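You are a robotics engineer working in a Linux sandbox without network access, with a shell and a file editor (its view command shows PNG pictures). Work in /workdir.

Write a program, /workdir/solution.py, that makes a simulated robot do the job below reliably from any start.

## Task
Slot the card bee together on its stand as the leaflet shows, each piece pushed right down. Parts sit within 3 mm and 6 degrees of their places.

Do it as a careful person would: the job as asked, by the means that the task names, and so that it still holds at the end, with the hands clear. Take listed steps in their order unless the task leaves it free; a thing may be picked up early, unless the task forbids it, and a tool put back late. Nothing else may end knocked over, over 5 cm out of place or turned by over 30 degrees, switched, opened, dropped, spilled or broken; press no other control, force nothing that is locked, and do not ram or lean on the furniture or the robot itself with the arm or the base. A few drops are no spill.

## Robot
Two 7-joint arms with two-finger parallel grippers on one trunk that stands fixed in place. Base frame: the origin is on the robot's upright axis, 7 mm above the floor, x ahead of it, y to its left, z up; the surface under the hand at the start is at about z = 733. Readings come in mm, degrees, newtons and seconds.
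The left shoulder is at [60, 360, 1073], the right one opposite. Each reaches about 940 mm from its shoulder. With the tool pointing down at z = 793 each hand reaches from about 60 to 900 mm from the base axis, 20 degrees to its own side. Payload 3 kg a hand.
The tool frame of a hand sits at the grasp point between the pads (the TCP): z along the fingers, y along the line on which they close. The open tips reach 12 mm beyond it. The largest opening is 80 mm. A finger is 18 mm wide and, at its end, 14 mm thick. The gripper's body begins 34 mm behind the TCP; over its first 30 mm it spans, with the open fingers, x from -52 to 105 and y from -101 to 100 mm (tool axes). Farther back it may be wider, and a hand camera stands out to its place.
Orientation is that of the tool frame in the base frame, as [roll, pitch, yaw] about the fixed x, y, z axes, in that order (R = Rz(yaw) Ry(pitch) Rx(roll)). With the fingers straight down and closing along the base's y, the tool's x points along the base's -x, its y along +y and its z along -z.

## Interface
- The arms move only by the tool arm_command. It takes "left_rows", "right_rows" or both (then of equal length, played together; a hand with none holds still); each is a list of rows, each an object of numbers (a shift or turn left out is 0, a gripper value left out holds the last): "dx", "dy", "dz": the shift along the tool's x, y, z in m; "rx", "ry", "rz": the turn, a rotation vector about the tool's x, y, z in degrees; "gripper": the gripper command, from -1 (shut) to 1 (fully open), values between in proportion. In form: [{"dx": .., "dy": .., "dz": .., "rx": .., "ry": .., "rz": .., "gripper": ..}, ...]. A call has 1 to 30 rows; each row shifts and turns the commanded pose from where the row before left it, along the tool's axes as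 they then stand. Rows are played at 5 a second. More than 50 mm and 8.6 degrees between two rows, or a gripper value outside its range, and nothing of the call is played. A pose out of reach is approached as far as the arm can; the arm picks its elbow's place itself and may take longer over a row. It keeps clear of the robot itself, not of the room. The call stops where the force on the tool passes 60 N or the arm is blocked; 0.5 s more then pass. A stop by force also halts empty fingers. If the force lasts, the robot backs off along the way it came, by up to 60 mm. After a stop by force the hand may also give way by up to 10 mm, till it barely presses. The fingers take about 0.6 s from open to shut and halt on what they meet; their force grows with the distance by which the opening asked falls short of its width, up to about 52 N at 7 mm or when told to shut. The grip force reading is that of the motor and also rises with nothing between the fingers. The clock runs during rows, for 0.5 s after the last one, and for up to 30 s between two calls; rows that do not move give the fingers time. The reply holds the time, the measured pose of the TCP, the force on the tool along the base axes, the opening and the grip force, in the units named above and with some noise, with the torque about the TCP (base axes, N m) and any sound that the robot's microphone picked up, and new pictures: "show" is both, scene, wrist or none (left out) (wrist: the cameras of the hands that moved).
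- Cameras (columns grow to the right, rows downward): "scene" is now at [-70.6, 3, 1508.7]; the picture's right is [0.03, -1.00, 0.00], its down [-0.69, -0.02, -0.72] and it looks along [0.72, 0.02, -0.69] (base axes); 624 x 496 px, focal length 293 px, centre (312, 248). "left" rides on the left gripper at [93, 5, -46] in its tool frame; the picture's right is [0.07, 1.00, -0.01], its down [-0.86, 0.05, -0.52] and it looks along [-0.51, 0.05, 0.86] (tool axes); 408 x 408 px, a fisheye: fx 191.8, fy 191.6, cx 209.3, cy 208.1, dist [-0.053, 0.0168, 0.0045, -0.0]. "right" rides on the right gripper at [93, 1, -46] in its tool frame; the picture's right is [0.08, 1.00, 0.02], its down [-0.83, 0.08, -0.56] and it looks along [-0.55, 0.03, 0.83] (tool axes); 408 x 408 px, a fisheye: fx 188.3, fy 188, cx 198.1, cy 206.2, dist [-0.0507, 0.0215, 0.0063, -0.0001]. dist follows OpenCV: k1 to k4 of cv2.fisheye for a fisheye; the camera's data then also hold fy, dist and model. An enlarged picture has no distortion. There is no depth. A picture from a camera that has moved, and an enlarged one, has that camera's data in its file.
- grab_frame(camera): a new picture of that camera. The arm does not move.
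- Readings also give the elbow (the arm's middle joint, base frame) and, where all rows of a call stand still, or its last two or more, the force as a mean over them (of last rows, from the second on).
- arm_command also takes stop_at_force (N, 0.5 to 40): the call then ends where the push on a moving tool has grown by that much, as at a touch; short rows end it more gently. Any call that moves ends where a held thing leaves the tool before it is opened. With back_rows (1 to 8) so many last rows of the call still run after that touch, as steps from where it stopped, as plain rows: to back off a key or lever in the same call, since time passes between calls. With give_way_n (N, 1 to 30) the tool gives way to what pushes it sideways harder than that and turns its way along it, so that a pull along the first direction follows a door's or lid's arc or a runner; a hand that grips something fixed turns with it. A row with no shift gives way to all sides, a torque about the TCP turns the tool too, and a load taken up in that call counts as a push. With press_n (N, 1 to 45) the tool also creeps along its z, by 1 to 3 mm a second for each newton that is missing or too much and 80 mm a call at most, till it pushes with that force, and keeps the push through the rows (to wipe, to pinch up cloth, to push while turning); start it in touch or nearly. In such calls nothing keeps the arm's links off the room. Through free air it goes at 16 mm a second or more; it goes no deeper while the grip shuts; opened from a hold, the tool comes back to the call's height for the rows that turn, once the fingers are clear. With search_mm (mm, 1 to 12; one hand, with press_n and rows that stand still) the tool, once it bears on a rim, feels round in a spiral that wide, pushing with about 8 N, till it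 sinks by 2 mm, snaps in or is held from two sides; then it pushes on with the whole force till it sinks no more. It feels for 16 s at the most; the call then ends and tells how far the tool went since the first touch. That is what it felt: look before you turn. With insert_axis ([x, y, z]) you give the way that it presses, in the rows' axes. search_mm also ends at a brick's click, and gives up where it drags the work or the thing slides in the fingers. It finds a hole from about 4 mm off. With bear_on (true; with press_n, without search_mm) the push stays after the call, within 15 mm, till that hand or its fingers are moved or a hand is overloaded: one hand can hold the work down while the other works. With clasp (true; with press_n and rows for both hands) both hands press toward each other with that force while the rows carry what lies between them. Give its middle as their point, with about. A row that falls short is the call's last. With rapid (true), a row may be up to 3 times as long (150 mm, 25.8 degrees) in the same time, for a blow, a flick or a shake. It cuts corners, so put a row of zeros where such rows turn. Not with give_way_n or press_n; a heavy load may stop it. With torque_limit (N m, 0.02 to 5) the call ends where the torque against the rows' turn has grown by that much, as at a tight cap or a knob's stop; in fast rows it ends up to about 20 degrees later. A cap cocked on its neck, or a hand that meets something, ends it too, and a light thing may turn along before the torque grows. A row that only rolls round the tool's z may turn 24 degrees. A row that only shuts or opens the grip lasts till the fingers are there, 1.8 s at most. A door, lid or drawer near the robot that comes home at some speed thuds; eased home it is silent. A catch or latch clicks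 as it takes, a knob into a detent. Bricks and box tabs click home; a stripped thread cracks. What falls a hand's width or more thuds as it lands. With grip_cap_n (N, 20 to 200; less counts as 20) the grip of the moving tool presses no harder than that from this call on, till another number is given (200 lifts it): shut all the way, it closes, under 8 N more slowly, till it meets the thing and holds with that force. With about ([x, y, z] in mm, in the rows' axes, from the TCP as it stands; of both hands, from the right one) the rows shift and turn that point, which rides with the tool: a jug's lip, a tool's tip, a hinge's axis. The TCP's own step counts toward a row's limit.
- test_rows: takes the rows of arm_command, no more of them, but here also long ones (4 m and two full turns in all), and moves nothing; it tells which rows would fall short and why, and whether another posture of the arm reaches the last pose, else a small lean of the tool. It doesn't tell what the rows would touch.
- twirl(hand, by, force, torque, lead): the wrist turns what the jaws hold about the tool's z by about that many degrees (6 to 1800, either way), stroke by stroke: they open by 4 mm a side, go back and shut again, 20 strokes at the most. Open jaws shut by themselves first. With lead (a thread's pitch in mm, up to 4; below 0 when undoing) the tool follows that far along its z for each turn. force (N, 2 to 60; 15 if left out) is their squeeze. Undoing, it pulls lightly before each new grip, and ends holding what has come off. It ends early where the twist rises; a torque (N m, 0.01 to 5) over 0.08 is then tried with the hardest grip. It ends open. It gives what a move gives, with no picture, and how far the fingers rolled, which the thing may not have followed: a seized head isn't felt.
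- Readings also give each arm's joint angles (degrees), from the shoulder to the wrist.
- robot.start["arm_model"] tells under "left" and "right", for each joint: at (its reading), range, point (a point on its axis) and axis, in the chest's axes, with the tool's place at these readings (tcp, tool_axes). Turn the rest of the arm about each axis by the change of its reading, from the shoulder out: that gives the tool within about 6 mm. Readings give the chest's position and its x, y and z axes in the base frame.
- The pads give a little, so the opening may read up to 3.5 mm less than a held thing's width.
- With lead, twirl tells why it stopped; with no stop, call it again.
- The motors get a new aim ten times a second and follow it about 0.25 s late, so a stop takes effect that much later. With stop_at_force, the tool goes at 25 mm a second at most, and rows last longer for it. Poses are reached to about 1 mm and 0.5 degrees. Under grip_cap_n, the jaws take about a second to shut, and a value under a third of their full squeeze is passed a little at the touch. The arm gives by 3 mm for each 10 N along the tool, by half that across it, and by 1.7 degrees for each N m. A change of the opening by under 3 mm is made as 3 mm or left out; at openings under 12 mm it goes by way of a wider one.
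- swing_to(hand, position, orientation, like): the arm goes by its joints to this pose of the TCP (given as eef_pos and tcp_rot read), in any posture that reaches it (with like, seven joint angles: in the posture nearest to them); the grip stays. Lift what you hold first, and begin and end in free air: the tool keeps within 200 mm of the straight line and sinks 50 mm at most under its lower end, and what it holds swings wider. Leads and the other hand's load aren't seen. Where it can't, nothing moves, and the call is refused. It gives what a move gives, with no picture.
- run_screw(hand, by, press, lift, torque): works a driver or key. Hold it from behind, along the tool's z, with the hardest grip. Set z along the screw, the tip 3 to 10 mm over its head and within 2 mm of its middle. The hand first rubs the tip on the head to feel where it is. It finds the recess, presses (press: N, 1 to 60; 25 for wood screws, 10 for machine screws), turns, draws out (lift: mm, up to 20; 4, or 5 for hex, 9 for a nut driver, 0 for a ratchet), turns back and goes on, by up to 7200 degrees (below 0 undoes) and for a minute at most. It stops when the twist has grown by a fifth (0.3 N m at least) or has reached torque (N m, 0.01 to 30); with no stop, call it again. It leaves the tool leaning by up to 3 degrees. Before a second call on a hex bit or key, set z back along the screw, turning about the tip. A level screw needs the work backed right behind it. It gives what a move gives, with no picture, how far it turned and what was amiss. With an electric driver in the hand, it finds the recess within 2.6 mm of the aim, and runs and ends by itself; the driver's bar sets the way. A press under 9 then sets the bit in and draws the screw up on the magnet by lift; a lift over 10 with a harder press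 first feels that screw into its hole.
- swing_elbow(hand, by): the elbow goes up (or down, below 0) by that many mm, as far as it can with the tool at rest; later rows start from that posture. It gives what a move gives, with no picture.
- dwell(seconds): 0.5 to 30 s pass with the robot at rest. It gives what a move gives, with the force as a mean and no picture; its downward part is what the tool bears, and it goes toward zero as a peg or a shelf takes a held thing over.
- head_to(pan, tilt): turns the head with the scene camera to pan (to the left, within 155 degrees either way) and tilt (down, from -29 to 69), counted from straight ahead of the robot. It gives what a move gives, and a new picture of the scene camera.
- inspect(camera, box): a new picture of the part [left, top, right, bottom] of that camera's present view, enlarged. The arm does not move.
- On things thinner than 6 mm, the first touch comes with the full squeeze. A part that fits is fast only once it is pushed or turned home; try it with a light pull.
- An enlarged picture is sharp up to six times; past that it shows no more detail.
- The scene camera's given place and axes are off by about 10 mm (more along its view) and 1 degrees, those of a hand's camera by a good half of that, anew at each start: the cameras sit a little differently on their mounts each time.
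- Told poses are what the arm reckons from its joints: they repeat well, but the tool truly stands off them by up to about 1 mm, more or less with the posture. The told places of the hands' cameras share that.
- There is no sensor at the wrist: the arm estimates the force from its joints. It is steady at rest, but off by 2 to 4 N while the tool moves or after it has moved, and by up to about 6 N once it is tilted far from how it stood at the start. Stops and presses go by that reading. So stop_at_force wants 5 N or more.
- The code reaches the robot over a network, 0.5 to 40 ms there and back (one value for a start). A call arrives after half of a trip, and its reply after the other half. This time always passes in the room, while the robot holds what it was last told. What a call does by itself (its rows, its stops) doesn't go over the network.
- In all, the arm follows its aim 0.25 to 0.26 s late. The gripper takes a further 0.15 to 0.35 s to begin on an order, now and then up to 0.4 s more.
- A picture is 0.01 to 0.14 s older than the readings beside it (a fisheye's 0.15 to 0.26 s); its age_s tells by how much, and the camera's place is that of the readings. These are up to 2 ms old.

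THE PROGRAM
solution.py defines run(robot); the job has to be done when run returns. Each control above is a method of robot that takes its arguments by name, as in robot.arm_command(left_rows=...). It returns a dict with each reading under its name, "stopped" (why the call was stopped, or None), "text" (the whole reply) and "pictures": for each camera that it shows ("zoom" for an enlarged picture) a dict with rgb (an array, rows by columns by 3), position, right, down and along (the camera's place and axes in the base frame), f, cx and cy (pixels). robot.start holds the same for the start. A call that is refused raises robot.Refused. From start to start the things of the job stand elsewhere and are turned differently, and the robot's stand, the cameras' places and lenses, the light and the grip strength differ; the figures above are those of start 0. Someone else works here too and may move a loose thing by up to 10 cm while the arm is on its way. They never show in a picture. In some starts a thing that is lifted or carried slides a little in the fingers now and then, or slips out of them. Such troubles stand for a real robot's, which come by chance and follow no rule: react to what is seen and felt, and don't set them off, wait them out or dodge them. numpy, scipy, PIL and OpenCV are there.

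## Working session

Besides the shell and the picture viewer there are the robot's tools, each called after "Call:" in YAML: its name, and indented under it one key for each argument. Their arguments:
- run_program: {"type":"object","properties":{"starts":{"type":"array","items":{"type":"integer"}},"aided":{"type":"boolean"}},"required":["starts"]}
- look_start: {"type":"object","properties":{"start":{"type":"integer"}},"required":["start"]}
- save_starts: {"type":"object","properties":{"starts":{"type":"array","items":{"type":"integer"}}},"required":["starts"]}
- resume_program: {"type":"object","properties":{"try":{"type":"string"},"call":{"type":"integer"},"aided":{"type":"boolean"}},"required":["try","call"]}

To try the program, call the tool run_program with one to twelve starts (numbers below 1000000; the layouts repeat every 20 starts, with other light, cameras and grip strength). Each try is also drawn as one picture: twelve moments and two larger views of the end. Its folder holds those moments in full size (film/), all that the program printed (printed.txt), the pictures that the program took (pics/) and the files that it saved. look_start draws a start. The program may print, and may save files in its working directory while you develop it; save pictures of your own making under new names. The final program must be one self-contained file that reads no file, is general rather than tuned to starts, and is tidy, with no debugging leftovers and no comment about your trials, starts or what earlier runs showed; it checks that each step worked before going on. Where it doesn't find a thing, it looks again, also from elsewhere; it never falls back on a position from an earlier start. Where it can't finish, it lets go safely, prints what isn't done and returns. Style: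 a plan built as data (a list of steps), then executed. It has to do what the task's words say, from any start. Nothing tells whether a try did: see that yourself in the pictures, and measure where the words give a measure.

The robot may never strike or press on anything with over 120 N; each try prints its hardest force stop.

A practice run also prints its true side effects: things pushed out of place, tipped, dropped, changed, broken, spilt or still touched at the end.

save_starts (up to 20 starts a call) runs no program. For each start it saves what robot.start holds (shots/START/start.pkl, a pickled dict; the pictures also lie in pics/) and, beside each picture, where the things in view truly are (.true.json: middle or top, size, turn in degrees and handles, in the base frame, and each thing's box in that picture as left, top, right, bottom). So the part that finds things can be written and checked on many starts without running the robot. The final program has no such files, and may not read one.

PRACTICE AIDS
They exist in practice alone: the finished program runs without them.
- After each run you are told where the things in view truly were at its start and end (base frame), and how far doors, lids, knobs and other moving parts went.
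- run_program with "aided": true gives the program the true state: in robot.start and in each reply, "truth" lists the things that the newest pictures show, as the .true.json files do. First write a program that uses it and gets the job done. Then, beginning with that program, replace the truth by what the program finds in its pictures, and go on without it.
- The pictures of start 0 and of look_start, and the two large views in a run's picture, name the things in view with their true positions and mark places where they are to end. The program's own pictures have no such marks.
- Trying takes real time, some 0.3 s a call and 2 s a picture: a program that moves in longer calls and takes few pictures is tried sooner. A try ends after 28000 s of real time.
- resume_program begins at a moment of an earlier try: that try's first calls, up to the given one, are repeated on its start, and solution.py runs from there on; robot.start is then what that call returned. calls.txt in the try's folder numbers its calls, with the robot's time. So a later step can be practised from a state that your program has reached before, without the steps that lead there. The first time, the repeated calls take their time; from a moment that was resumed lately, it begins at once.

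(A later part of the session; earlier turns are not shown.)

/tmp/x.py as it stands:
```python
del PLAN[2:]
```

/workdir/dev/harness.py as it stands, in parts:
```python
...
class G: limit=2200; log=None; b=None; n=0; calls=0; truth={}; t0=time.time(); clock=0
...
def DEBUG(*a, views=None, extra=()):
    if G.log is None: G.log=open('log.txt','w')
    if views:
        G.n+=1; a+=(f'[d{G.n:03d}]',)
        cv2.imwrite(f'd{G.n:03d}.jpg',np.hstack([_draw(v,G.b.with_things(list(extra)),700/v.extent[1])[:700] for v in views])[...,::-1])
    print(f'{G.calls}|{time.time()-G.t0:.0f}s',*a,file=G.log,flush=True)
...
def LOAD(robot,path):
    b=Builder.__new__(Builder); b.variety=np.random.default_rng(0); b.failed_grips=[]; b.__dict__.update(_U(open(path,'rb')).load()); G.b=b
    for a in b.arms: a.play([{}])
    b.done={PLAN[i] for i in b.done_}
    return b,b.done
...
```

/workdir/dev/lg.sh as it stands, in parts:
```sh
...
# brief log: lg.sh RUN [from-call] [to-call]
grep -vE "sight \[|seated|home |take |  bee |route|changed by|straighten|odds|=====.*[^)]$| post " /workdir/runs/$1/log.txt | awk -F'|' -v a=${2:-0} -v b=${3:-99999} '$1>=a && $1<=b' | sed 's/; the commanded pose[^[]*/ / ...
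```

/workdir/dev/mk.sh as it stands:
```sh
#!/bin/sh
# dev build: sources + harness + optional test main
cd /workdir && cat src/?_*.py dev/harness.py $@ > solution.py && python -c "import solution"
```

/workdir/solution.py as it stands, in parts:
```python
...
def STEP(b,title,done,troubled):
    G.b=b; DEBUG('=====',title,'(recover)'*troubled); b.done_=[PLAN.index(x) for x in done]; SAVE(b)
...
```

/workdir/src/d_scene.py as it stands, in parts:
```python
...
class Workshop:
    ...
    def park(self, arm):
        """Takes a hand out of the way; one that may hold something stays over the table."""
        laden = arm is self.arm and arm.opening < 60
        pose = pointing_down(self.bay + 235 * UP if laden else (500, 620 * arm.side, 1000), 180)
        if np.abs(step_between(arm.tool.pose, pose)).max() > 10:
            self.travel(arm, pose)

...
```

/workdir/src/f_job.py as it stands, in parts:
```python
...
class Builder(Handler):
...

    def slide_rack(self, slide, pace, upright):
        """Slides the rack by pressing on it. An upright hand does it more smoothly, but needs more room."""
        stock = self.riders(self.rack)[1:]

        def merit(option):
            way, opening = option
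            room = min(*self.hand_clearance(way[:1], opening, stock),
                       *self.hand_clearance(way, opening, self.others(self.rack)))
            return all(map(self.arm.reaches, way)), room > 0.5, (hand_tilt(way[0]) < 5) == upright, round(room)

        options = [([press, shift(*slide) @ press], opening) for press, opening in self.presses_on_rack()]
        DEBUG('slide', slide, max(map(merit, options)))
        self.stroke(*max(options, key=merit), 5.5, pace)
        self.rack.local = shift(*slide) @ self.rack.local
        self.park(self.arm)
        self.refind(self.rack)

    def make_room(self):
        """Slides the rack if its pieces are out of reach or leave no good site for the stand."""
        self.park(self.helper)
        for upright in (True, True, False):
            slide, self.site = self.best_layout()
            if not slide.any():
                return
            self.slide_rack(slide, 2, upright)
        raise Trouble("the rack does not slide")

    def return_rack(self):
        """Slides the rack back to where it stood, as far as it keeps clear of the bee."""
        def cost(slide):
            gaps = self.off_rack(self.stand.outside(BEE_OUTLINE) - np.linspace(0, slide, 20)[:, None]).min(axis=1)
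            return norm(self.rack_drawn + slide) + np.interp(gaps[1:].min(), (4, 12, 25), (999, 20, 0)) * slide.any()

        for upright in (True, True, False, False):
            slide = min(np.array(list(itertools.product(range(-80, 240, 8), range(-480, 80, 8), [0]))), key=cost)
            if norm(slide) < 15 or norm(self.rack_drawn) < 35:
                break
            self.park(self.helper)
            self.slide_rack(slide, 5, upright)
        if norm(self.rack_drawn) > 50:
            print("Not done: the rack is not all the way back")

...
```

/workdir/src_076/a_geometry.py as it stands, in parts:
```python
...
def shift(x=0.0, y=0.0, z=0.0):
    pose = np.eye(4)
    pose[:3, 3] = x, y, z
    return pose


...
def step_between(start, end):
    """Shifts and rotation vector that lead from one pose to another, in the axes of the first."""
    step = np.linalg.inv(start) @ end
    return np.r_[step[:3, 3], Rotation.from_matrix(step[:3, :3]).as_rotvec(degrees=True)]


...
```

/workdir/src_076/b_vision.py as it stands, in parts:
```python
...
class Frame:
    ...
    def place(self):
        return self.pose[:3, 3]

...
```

Call:
run_program:
  starts: [908,919,1002,1004,1007,1010]

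```text
start 908: the program ran to its end; ended at 166 s after 70 calls; force stops 0; side effects: none; picture: runs/085_start908/film.png
truly, at the start (base frame, mm): bee stand middle [627.0, -340.0, 749.0], turned -56.0 degrees; card bee body middle [716.0, -77.0, 783.0], turned -103.0 degrees; small black card disc middle [594.0, 42.0, 765.0], turned 77.0 degrees; yellow card disc middle [572.0, -29.0, 771.0], turned 74.0 degrees; large black card disc middle [592.0, 6.0, 775.0], turned 77.0 degrees; yellow card disc middle [557.0, -110.0, 771.0], turned 85.0 degrees; small black card disc middle [565.0, -81.0, 765.0], turned 77.0 degrees; card wing middle [677.0, 3.0, 780.0], turned -103.0 degrees; card wing middle [659.0, -74.0, 780.0], turned -103.0 degrees; card feeler piece middle [611.0, -176.0, 771.0], turned 77.0 degrees; bee parts rack middle [627.0, -67.0, 746.0], turned -103.0 degrees; bee leaflet middle [875.0, -352.0, 867.0], turned -95.0 degrees
truly, at the end (base frame, mm): bee stand middle [627.0, -340.0, 749.0], turned -56.0 degrees; card bee body middle [705.0, 72.0, 783.0], turned -107.0 degrees; small black card disc middle [591.0, 198.0, 765.0], turned 73.0 degrees; yellow card disc middle [564.0, 130.0, 771.0], turned 70.0 degrees; large black card disc middle [587.0, 163.0, 775.0], turned 73.0 degrees; yellow card disc middle [544.0, 49.0, 771.0], turned 81.0 degrees; small black card disc middle [554.0, 78.0, 765.0], turned 73.0 degrees; card wing middle [672.0, 153.0, 780.0], turned -108.0 degrees; card wing middle [648.0, 78.0, 780.0], turned -107.0 degrees; card feeler piece middle [593.0, -20.0, 771.0], turned 73.0 degrees

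start 919: the program ran to its end; ended at 159 s after 70 calls; force stops 0; side effects: none; picture: runs/085_start919/film.png
truly, at the start (base frame, mm): bee stand middle [722.0, -170.0, 755.0], turned -117.0 degrees; card bee body middle [790.0, 119.0, 792.0], turned -92.0 degrees; small black card disc middle [636.0, 220.0, 772.0], turned 88.0 degrees; yellow card disc middle [632.0, 129.0, 779.0], turned 88.0 degrees; large black card disc middle [636.0, 184.0, 783.0], turned 85.0 degrees; yellow card disc middle [628.0, 39.0, 779.0], turned 88.0 degrees; small black card disc middle [630.0, 84.0, 772.0], turned 88.0 degrees; card wing middle [733.0, 196.0, 789.0], turned -92.0 degrees; card wing middle [729.0, 110.0, 789.0], turned -92.0 degrees; card feeler piece middle [699.0, -8.0, 778.0], turned 89.0 degrees; bee parts rack middle [694.0, 112.0, 751.0], turned -92.0 degrees
truly, at the end (base frame, mm): bee stand middle [722.0, -170.0, 755.0], turned -117.0 degrees; card bee body middle [782.0, 224.0, 792.0], turned -96.0 degrees; small black card disc middle [634.0, 337.0, 772.0], turned 84.0 degrees; yellow card disc middle [625.0, 245.0, 779.0], turned 84.0 degrees; large black card disc middle [635.0, 320.0, 777.0], turned 82.0 degrees; yellow card disc middle [615.0, 154.0, 779.0], turned 84.0 degrees; small black card disc middle [620.0, 199.0, 772.0], turned 84.0 degrees; card wing middle [729.0, 305.0, 789.0], turned -96.0 degrees; card wing middle [720.0, 219.0, 789.0], turned -96.0 degrees; card feeler piece middle [683.0, 104.0, 778.0], turned 85.0 degrees

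start 1002: the program ran to its end; ended at 166 s after 70 calls; force stops 0; side effects: none; picture: runs/085_start1002/film.png
truly, at the start (base frame, mm): bee stand middle [724.0, -182.0, 755.0], turned -76.0 degrees; card bee body middle [858.0, 87.0, 789.0], turned -105.0 degrees; small black card disc middle [734.0, 222.0, 771.0], turned 72.0 degrees; yellow card disc middle [707.0, 139.0, 777.0], turned 72.0 degrees; large black card disc middle [721.0, 180.0, 781.0], turned 72.0 degrees; yellow card disc middle [688.0, 65.0, 777.0], turned 66.0 degrees; small black card disc middle [692.0, 110.0, 771.0], turned 62.0 degrees; card wing middle [817.0, 174.0, 786.0], turned -108.0 degrees; card wing middle [791.0, 97.0, 786.0], turned -108.0 degrees; card feeler piece middle [744.0, 3.0, 777.0], turned 69.0 degrees
truly, at the end (base frame, mm): bee stand middle [724.0, -182.0, 755.0], turned -76.0 degrees; card bee body middle [799.0, 229.0, 789.0], turned -104.0 degrees; small black card disc middle [674.0, 362.0, 771.0], turned 72.0 degrees; yellow card disc middle [648.0, 280.0, 777.0], turned 72.0 degrees; large black card disc middle [661.0, 321.0, 781.0], turned 72.0 degrees; yellow card disc middle [630.0, 205.0, 777.0], turned 67.0 degrees; small black card disc middle [633.0, 251.0, 771.0], turned 63.0 degrees; card wing middle [757.0, 315.0, 786.0], turned -108.0 degrees; card wing middle [733.0, 238.0, 786.0], turned -108.0 degrees; card feeler piece middle [685.0, 143.0, 777.0], turned 69.0 degrees

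start 1004: the program ran to its end; ended at 185 s after 73 calls; force stops 0; side effects: none; picture: runs/085_start1004/film.png
truly, at the start (base frame, mm): bee stand middle [653.0, -367.0, 753.0], turned -61.0 degrees; card bee body middle [825.0, -108.0, 789.0], turned -105.0 degrees; small black card disc middle [663.0, 2.0, 770.0], turned 84.0 degrees; yellow card disc middle [654.0, -88.0, 777.0], turned 84.0 degrees; large black card disc middle [656.0, -34.0, 781.0], turned 83.0 degrees; yellow card disc middle [645.0, -179.0, 777.0], turned 84.0 degrees; small black card disc middle [649.0, -134.0, 770.0], turned -95.0 degrees; card wing middle [758.0, -27.0, 786.0], turned -96.0 degrees; card wing middle [750.0, -113.0, 786.0], turned -96.0 degrees; card feeler piece middle [709.0, -244.0, 776.0], turned 65.0 degrees; bee parts rack middle [715.0, -110.0, 749.0], turned -96.0 degrees
truly, at the end (base frame, mm): bee stand middle [653.0, -367.0, 753.0], turned -61.0 degrees; card bee body middle [784.0, 171.0, 789.0], turned -105.0 degrees; small black card disc middle [622.0, 281.0, 770.0], turned 84.0 degrees; yellow card disc middle [613.0, 191.0, 777.0], turned 84.0 degrees; large black card disc middle [615.0, 245.0, 781.0], turned 83.0 degrees; yellow card disc middle [604.0, 100.0, 777.0], turned 84.0 degrees; small black card disc middle [608.0, 145.0, 770.0], turned -95.0 degrees; card wing middle [718.0, 252.0, 786.0], turned -96.0 degrees; card wing middle [709.0, 167.0, 786.0], turned -96.0 degrees; card feeler piece middle [668.0, 35.0, 776.0], turned 65.0 degrees

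start 1007: the program ran to its end; ended at 167 s after 70 calls; force stops 0; side effects: none; picture: runs/085_start1007/film.png
truly, at the start (base frame, mm): bee stand middle [651.0, -301.0, 751.0], turned -99.0 degrees; card bee body middle [758.0, 7.0, 789.0], turned -94.0 degrees; small black card disc middle [598.0, 120.0, 769.0], turned 86.0 degrees; yellow card disc middle [591.0, 23.0, 776.0], turned 86.0 degrees; large black card disc middle [594.0, 72.0, 780.0], turned 86.0 degrees; yellow card disc middle [584.0, -73.0, 776.0], turned 86.0 degrees; small black card disc middle [585.0, -34.0, 769.0], turned 83.0 degrees; card wing middle [700.0, 91.0, 786.0], turned -94.0 degrees; card wing middle [693.0, 0.0, 786.0], turned -94.0 degrees; card feeler piece middle [659.0, -114.0, 775.0], turned 90.0 degrees; bee parts rack middle [656.0, 3.0, 746.0], turned -94.0 degrees
truly, at the end (base frame, mm): bee stand middle [651.0, -301.0, 751.0], turned -99.0 degrees; card bee body middle [758.0, 167.0, 789.0], turned -94.0 degrees; small black card disc middle [597.0, 280.0, 769.0], turned 86.0 degrees; yellow card disc middle [590.0, 184.0, 776.0], turned 86.0 degrees; large black card disc middle [594.0, 232.0, 780.0], turned 86.0 degrees; yellow card disc middle [583.0, 87.0, 776.0], turned 86.0 degrees; small black card disc middle [585.0, 126.0, 769.0], turned 83.0 degrees; card wing middle [700.0, 252.0, 786.0], turned -94.0 degrees; card wing middle [693.0, 160.0, 786.0], turned -94.0 degrees; card feeler piece middle [658.0, 46.0, 775.0], turned 90.0 degrees

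start 1010: the program ran to its end; ended at 161 s after 70 calls; force stops 0; side effects: none; picture: runs/085_start1010/film.png
truly, at the start (base frame, mm): bee stand middle [709.0, -172.0, 746.0], turned -87.0 degrees; card bee body middle [801.0, 133.0, 780.0], turned -94.0 degrees; small black card disc middle [658.0, 204.0, 762.0], turned 96.0 degrees; yellow card disc middle [665.0, 127.0, 769.0], turned -83.0 degrees; large black card disc middle [668.0, 171.0, 772.0], turned 95.0 degrees; yellow card disc middle [676.0, 44.0, 769.0], turned 96.0 degrees; small black card disc middle [665.0, 91.0, 762.0], turned 114.0 degrees; card wing middle [750.0, 196.0, 777.0], turned -84.0 degrees; card wing middle [759.0, 117.0, 777.0], turned -84.0 degrees; card feeler piece middle [753.0, -4.0, 768.0], turned -84.0 degrees; bee parts rack middle [726.0, 113.0, 743.0], turned -84.0 degrees
truly, at the end (base frame, mm): bee stand middle [709.0, -172.0, 746.0], turned -87.0 degrees; card bee body middle [776.0, 242.0, 780.0], turned -97.0 degrees; small black card disc middle [637.0, 320.0, 762.0], turned 93.0 degrees; yellow card disc middle [640.0, 243.0, 769.0], turned -86.0 degrees; large black card disc middle [645.0, 287.0, 772.0], turned 92.0 degrees; yellow card disc middle [647.0, 159.0, 769.0], turned 93.0 degrees; small black card disc middle [638.0, 207.0, 762.0], turned 111.0 degrees; card wing middle [729.0, 307.0, 777.0], turned -87.0 degrees; card wing middle [733.0, 227.0, 777.0], turned -87.0 degrees; card feeler piece middle [721.0, 108.0, 768.0], turned -87.0 degrees
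```

```bash
cd /workdir; for r in runs/085_*; do echo $r; grep -E "slide|stroke|refind|TROUBLE|passed its|force': 35" $r/log.txt | sed 's/left joints allow[^s]*s z of: \[[^]]*\]//; s/; the commanded pose[^[]*/ /; s/  */ /g; s/\([0-9]\.[0-9][0-9]\)[0-9]*/\1/g' | cut -d' ' -f2- | cut -c1-150; done
```

```text
runs/085_start1002
slide [-60 140 0] (True, True, True, 2)
stroke left [722.6 256.6 760.4] 72 0 44 -1.1 [ 0.2 2.6 -5.7] [ 1.6 -2.7 11.6]
refind rack [699.8 247.3 740.7] [0.82, 0.79, 0.8, 0.82, 0.83, 0.92, 0.87, 0.94, 0.91, 0.95] [d002]
runs/085_start1004
slide [-40 280 0] (True, True, True, 4)
stroke left [651.5 35.7 758.5] 84 0 60 -0.7 [-2.4 0.3 -5.2] [ 0.6 -4.1 9.5]
refind rack [673. 168.8 738.4] [0.84, 0.79, 0.81, 0.82, 0.84, 0.9, 0.91, 0.93, 0.94, 0.93] [d002]
runs/085_start1007
slide [ 0 160 0] (True, True, True, 5)
stroke left [585.2 153.8 755.6] 86 0 60 -1.1 [-1.6 2. -5.7] [ 1.7 -3.4 13.2]
refind rack [654.9 162.8 735.1] [0.83, 0.79, 0.8, 0.86, 0.82, 0.92, 0.9, 0.94, 0.94, 0.94] [d002]
runs/085_start1010
slide [-20 120 0] (True, True, True, 1)
stroke left [633.5 230.4 752.2] 96 0 44 -1.1 [-1.3 1.3 -5.5] [-1.4 -4.8 10.3]
refind rack [700.4 225.1 732.7] [0.87, 0.88, 0.88, 0.84, 0.87, 0.9, 0.87, 0.93, 0.92, 0.92] [d002]
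runs/085_start908
slide [ 0 160 0] (True, True, True, 1)
stroke left [580.7 74.7 754.9] 77 0 44 -0.9 [-0.1 1. -5.3] [ 0.7 -1.3 8.4]
refind rack [617.1 88. 735.5] [0.83, 0.77, 0.82, 0.84, 0.8, 0.89, 0.86, 0.9, 0.9, 0.92] [d002]
runs/085_start919
slide [ 0 120 0] (True, True, True, 4)
stroke left [623.4 252.7 760.2] 88 0 60 -0.8 [-3.8 1.6 -5.6] [ 0.6 -8.3 11.7]
refind rack [686. 223.2 740.2] [0.77, 0.87, 0.84, 0.85, 0.84, 0.88, 0.88, 0.25, 0.53, 0.94] [d002]
```

```bash
cd /workdir && cat > dev/x_corner.py <<'E'
def MAIN(robot):
    b,done=LOAD(robot,STATE)
    G.limit=1500
    b.park(b.helper)
    home=b.rack.place.copy(); n=len(b.things)
    for pace in SETS:
        for goal in (home+SLIDE,home):
            slide=goal-b.rack.place; slide[2]=0
            guess=shift(*slide)@b.rack.pose
            DEBUG('SET',pace,slide)
            b.slide_rack(slide,pace,True)
            DEBUG('GOT',step_between(guess,b.rack.pose)[[0,1,5]],len(b.things))
            if len(b.things)<n: return
E
(cat dev/x_corner.py; echo "STATE='/workdir/runs/085_start919/state44.pkl'; SLIDE=(0,120,0); SETS=[0.8,0.8,0.8,2,2,2]") > /tmp/x.py; sh dev/mk.sh /tmp/x.py && echo built
```

```text
built
```

Call:
resume_program:
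  try: "085_start919"
  call: 44

```text
start 919: the program ran to its end; ended at 985 s after 297 calls; force stops 0; side effects: none; picture: runs/086_start919/film.png
truly, at the start (base frame, mm): bee stand middle [722.0, -170.0, 755.0], turned -117.0 degrees; card bee body middle [790.0, 119.0, 792.0], turned -92.0 degrees; small black card disc middle [636.0, 220.0, 772.0], turned 88.0 degrees; yellow card disc middle [632.0, 129.0, 779.0], turned 88.0 degrees; large black card disc middle [636.0, 184.0, 783.0], turned 85.0 degrees; yellow card disc middle [628.0, 39.0, 779.0], turned 88.0 degrees; small black card disc middle [630.0, 84.0, 772.0], turned 88.0 degrees; card wing middle [733.0, 196.0, 789.0], turned -92.0 degrees; card wing middle [729.0, 110.0, 789.0], turned -92.0 degrees; card feeler piece middle [699.0, -8.0, 778.0], turned 89.0 degrees; bee parts rack middle [694.0, 112.0, 751.0], turned -92.0 degrees
truly, at the end (base frame, mm): bee stand middle [722.0, -170.0, 755.0], turned -117.0 degrees; card bee body middle [787.0, 94.0, 792.0], turned -108.0 degrees; small black card disc middle [667.0, 234.0, 772.0], turned 72.0 degrees; yellow card disc middle [638.0, 148.0, 779.0], turned 72.0 degrees; large black card disc middle [657.0, 199.0, 783.0], turned 70.0 degrees; yellow card disc middle [610.0, 62.0, 779.0], turned 72.0 degrees; small black card disc middle [624.0, 105.0, 772.0], turned 72.0 degrees; card wing middle [757.0, 183.0, 788.0], turned -108.0 degrees; card wing middle [726.0, 103.0, 789.0], turned -109.0 degrees; card feeler piece middle [665.0, -2.0, 778.0], turned 72.0 degrees
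```

```bash
cd /workdir; grep -E "SET|stroke|TROUBLE|GOT|passed its|force': 35|heard" runs/086_start919/log.txt | sed 's/left joints allow[^s]*s z of: \[[^]]*\]//; s/; the commanded pose[^[]*/ /; s/  */ /g; s/\([0-9]\.[0-9][0-9]\)[0-9]*/\1/g' | cut -d' ' -f2- | cut -c1-150
```

```text
SET 0.8 [ 0. 120. 0.]
stroke left [623.4 252.7 760.2] 88 0 60 -0.6 [-3.9 2.4 -5.3] [ 0.6 -8.4 11.4]
GOT [ 13.8 -14.1 -6.2] 11
SET 0.8 [ 14.6 -106.8 0. ]
stroke left [624.3 366.3 760.2] 81 0 60 -0.9 [ 4.1 0.6 -5.8] [ 1. 8. 13.3]
GOT [-2.6 0.2 0.3] 11
SET 0.8 [ -0.6 117.4 0. ]
stroke left [638.6 261.7 760.2] 82 0 60 -0.6 [-4.2 2. -5.7] [ 1.3 -6.2 13.1]
GOT [ 8.4 -4.7 -2.7] 11
SET 0.8 [ 5.8 -112.3 0. ]
stroke left [639.2 374. 760.2] 79 0 60 -0.6 [ 3. 1.5 -5.3] [-0.3 5.5 14.2]
GOT [-3.8 2.2 0.8] 11
SET 0.8 [ -2.9 116.7 0. ]
stroke left [645.8 264.2 760.2] 80 0 60 -0.7 [-3.9 2.3 -5.7] [ 0.1 -9.7 12.5]
GOT [ 9.6 -8.2 -3.9] 11
SET 0.8 [ 9.7 -112. 0. ]
stroke left [643.4 376.1 760.2] 76 0 60 -0.6 [ 4. 1.3 -5.5] [ 0.5 5.2 13.6]
GOT [-4.5 2.1 0.5] 11
SET 2 [ -3.1 116.2 0. ]
stroke left [654.9 267.5 760.2] 77 0 60 -0.7 [-5.1 3.8 -5.3] [ 3.1 -8.7 12.4]
GOT [ 3.5 1. -0.6] 11
SET 2 [ -0.2 -116.4 0. ]
stroke left [653.6 380.5 760.2] 76 0 60 -0.7 [ 1. 1.2 -5.4] [ 2.2 2.7 10.7]
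GOT [-0.5 1.7 0.2] 11
SET 2 [ -1.8 120. 0. ]
stroke left [654.7 264. 760.2] 76 0 60 -0.4 [-2.7 1.8 -5.2] [ 1.2 -6.9 10.9]
GOT [ 3.3 -0.7 -0.8] 11
SET 2 [ 1.5 -117. 0. ]
stroke left [653.5 381.5 760.2] 75 0 60 -0.5 [ 4.5 1.8 -5.4] [-0.7 7.2 12.4]
GOT [-2.4 -1.4 -0.4] 11
SET 2 [ 0.7 117.3 0. ]
stroke left [655.2 267.4 760.2] 75 0 60 -0.6 [-0.4 2.4 -5.4] [ 1.6 -5.3 12.3]
GOT [ 5.8 -5.5 -3.3] 11
SET 2 [ 6.8 -115.8 0. ]
stroke left [657.9 382.6 760.2] 72 0 60 -0.6 [ 3.9 0.1 -5.6] [-4.1 7.2 13. ]
GOT [-1.7 -2. -0.1] 11
```

```bash
cd /workdir && sed -i 's/self.slide_rack(slide, 2, upright)/self.slide_rack(slide, upright, pace=1.2)/; s/self.slide_rack(slide, 5, upright)/self.slide_rack(slide, upright, pace=5)/; s/def slide_rack(self, slide, pace, upright)/def slide_rack(self, slide, upright, pace)/' src/f_job.py && python dev/final.py solution.py && python dev/lint.py solution.py; python -c "import solution" && cp solution.py tmp/clean_087.py && cp -r src src_087; diff tmp/clean_076.py solution.py; grep -c "DEBUG\|STEP(" solution.py; cat dev/judge.py
```

```text
2432 lines; 0 over 120
901a902,907
> def along_table(part):
>     """ON_TABLE in the axes of a part, whichever of them is upright."""
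>     upright = np.abs(part.pose[2, :3])
>     return np.r_[1 - upright, upright / 2]
> 
> 
930c936
<         self.things, self.searched = [], []
---
>         self.things, self.searched, self.failed_grips = [], [], []
1502,1503c1508,1510
<         """How well the hand gets to this pose at the piece; minus infinity if it does not."""
<         if hand_tilt(pose) > 55 or not self.arm.reaches(pose):
---
>         """How well the hand gets to this pose at the piece; minus infinity if it does not, or failed there twice."""
>         failures = sum(np.abs(step_between(pose, failed)).max() < 8 for failed in self.failed_grips)
>         if failures > 1 or hand_tilt(pose) > 55 or not self.arm.reaches(pose):
1506c1513
<         room = self.hand_clearance(approach, opening, self.others(piece)).min()
---
>         room = self.hand_clearance(approach, opening, self.others(piece) + [self.slab]).min()
1539c1546
<         return self.look(self.arm, piece.middle, 110)
---
>         return self.look(self.arm, piece.middle, piece.shape.radius + 25 if piece.parent is self.table else 110)
1543a1551
>         self.failed_grips.append(piece.pose @ hold)
1547c1555
<         self.fit(self.riders(base), views, {base: 2.5 * ON_TABLE}, 8, 400)
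---
>         self.fit(self.riders(base), views, {base: 2.5 * along_table(base)}, 8, 400)
1564a1573
>         self.failed_grips.clear()
2045,2046c2054,2063
<     def slide_rack(self, slide, pace):
<         """Slides the rack by the free strip along its front."""
---
>     def presses_on_rack(self):
>         """Tool poses and openings for sliding the rack: upright on its left edge, or leaning on its front one."""
>         left, front = (heading_of(-self.rack.pose[:, axis]) for axis in (0, 1))
>         for opening in (60, 44, 34, 26):
>             yield pressing(self.rack.outside((-137, opening / 2 - 106, 8)), left, 0), opening
>         for x, lean in itertools.product((52, 7, -38), (-10, -15, -20)):
>             yield pressing(self.rack.outside((x, -114, 8)), front, lean), 76
> 
>     def slide_rack(self, slide, upright, pace):
>         """Slides the rack by pressing on it. An upright hand does it more smoothly, but needs more room."""
2049,2055c2066,2073
<         def merit(way):
<             return all(map(self.arm.reaches, way)), min(*self.hand_clearance(way[:1], 76, stock),
<                                                         *self.hand_clearance(way[1:], 76, self.others(self.rack)))
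< 
<         presses = [pressing(self.rack.outside((x, -114, 8)), heading_of(-self.rack.pose[:, 1]), lean)
<                    for x in (52, 7, -38) for lean in (-10, -15, -20)]
<         self.stroke(max(([press, shift(*slide) @ press] for press in presses), key=merit), 76, 5.5, pace)
---
>         def merit(option):
>             way, opening = option
>             room = min(*self.hand_clearance(way[:1], opening, stock),
>                        *self.hand_clearance(way, opening, self.others(self.rack)))
>             return all(map(self.arm.reaches, way)), room > 0.5, (hand_tilt(way[0]) < 5) == upright, round(room)
> 
>         options = [([press, shift(*slide) @ press], opening) for press, opening in self.presses_on_rack()]
>         self.stroke(*max(options, key=merit), 5.5, pace)
2063c2081
<         for _ in range(3):
---
>         for upright in (True, True, False):
2067c2085
<             self.slide_rack(slide, pace=0.8)
---
>             self.slide_rack(slide, upright, pace=1.2)
2076c2094
<         for _ in range(3):
---
>         for upright in (True, True, False, False):
2081c2099
<             self.slide_rack(slide, pace=5)
---
>             self.slide_rack(slide, upright, pace=5)
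2380c2398
< TRIES = 12
---
> TRIES = 15
0
"""judge.py FILE: rows 'start  stand body s y L y s w w f', each thing x,y,z,turn as the run reported them"""
import sys, numpy as np
sys.path.insert(0,'/workdir/tmp'); import clean_059 as S
mid=lambda s:(s.low+s.high)/2
body=S.shift(12,0,75); big=body@S.turn('z',90)
want=[S.moved(body,mid(S.BODY))]+[S.moved(body@S.shift(x)@S.turn('z',90),mid(s)) for s,x in ((S.SMALL_DISC,-48),(S.YELLOW_DISC,-24),(S.LARGE_DISC,0),(S.YELLOW_DISC,24),(S.SMALL_DISC,48))]
want+=[S.moved(big@S.shift(x,0,22),mid(S.WING)) for x in (17,-17)]+[S.moved(body@S.shift(-88,0,12),mid(S.FEELERS))]
want=np.array(want)-(0,0,16)
for line in open(sys.argv[1]):
    n,*t=line.split(); t=np.array([[float(v) for v in x.split(',')] for x in t])
    got=(t[1:,:3]-t[0,:3])@S.turn('z',t[0,3])[:3,:3]
    k=(got*want).sum()/(want**2).sum(); e=got-k*want
    print(n,'size %.3f'%k,'worst place %.1f mm'%S.norm(e).max(),'height %+.1f..%+.1f'%(e[:,2].min(),e[:,2].max()),'worst turn %.0f deg'%np.abs((t[1:,3]-t[0,3]+90)%180-90).max())
```

```bash
cd /workdir && cmp solution.py tmp/clean_087.py && echo same && wc -l solution.py && cat dev/judge.py && ls | head -50 && ls runs 2>/dev/null | tail -5
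```

```text
same
2431 solution.py
"""judge.py FILE: rows 'start  stand body s y L y s w w f', each thing x,y,z,turn as the run reported them"""
import sys, numpy as np
sys.path.insert(0,'/workdir/tmp'); import clean_059 as S
mid=lambda s:(s.low+s.high)/2
body=S.shift(12,0,75); big=body@S.turn('z',90)
want=[S.moved(body,mid(S.BODY))]+[S.moved(body@S.shift(x)@S.turn('z',90),mid(s)) for s,x in ((S.SMALL_DISC,-48),(S.YELLOW_DISC,-24),(S.LARGE_DISC,0),(S.YELLOW_DISC,24),(S.SMALL_DISC,48))]
want+=[S.moved(big@S.shift(x,0,22),mid(S.WING)) for x in (17,-17)]+[S.moved(body@S.shift(-88,0,12),mid(S.FEELERS))]
want=np.array(want)-(0,0,16)
for line in open(sys.argv[1]):
    n,*t=line.split(); t=np.array([[float(v) for v in x.split(',')] for x in t])
    got=(t[1:,:3]-t[0,:3])@S.turn('z',t[0,3])[:3,:3]
    k=(got*want).sum()/(want**2).sum(); e=got-k*want
    print(n,'size %.3f'%k,'worst place %.1f mm'%S.norm(e).max(),'height %+.1f..%+.1f'%(e[:,2].min(),e[:,2].max()),'worst turn %.0f deg'%np.abs((t[1:,3]-t[0,3]+90)%180-90).max())
dev
pics
runs
shots
solution.py
src
src_032
src_033
src_047
src_049
src_054
src_059
src_076
src_087
start0
tmp
085_start1007
085_start1010
085_start908
085_start919
086_start919
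```

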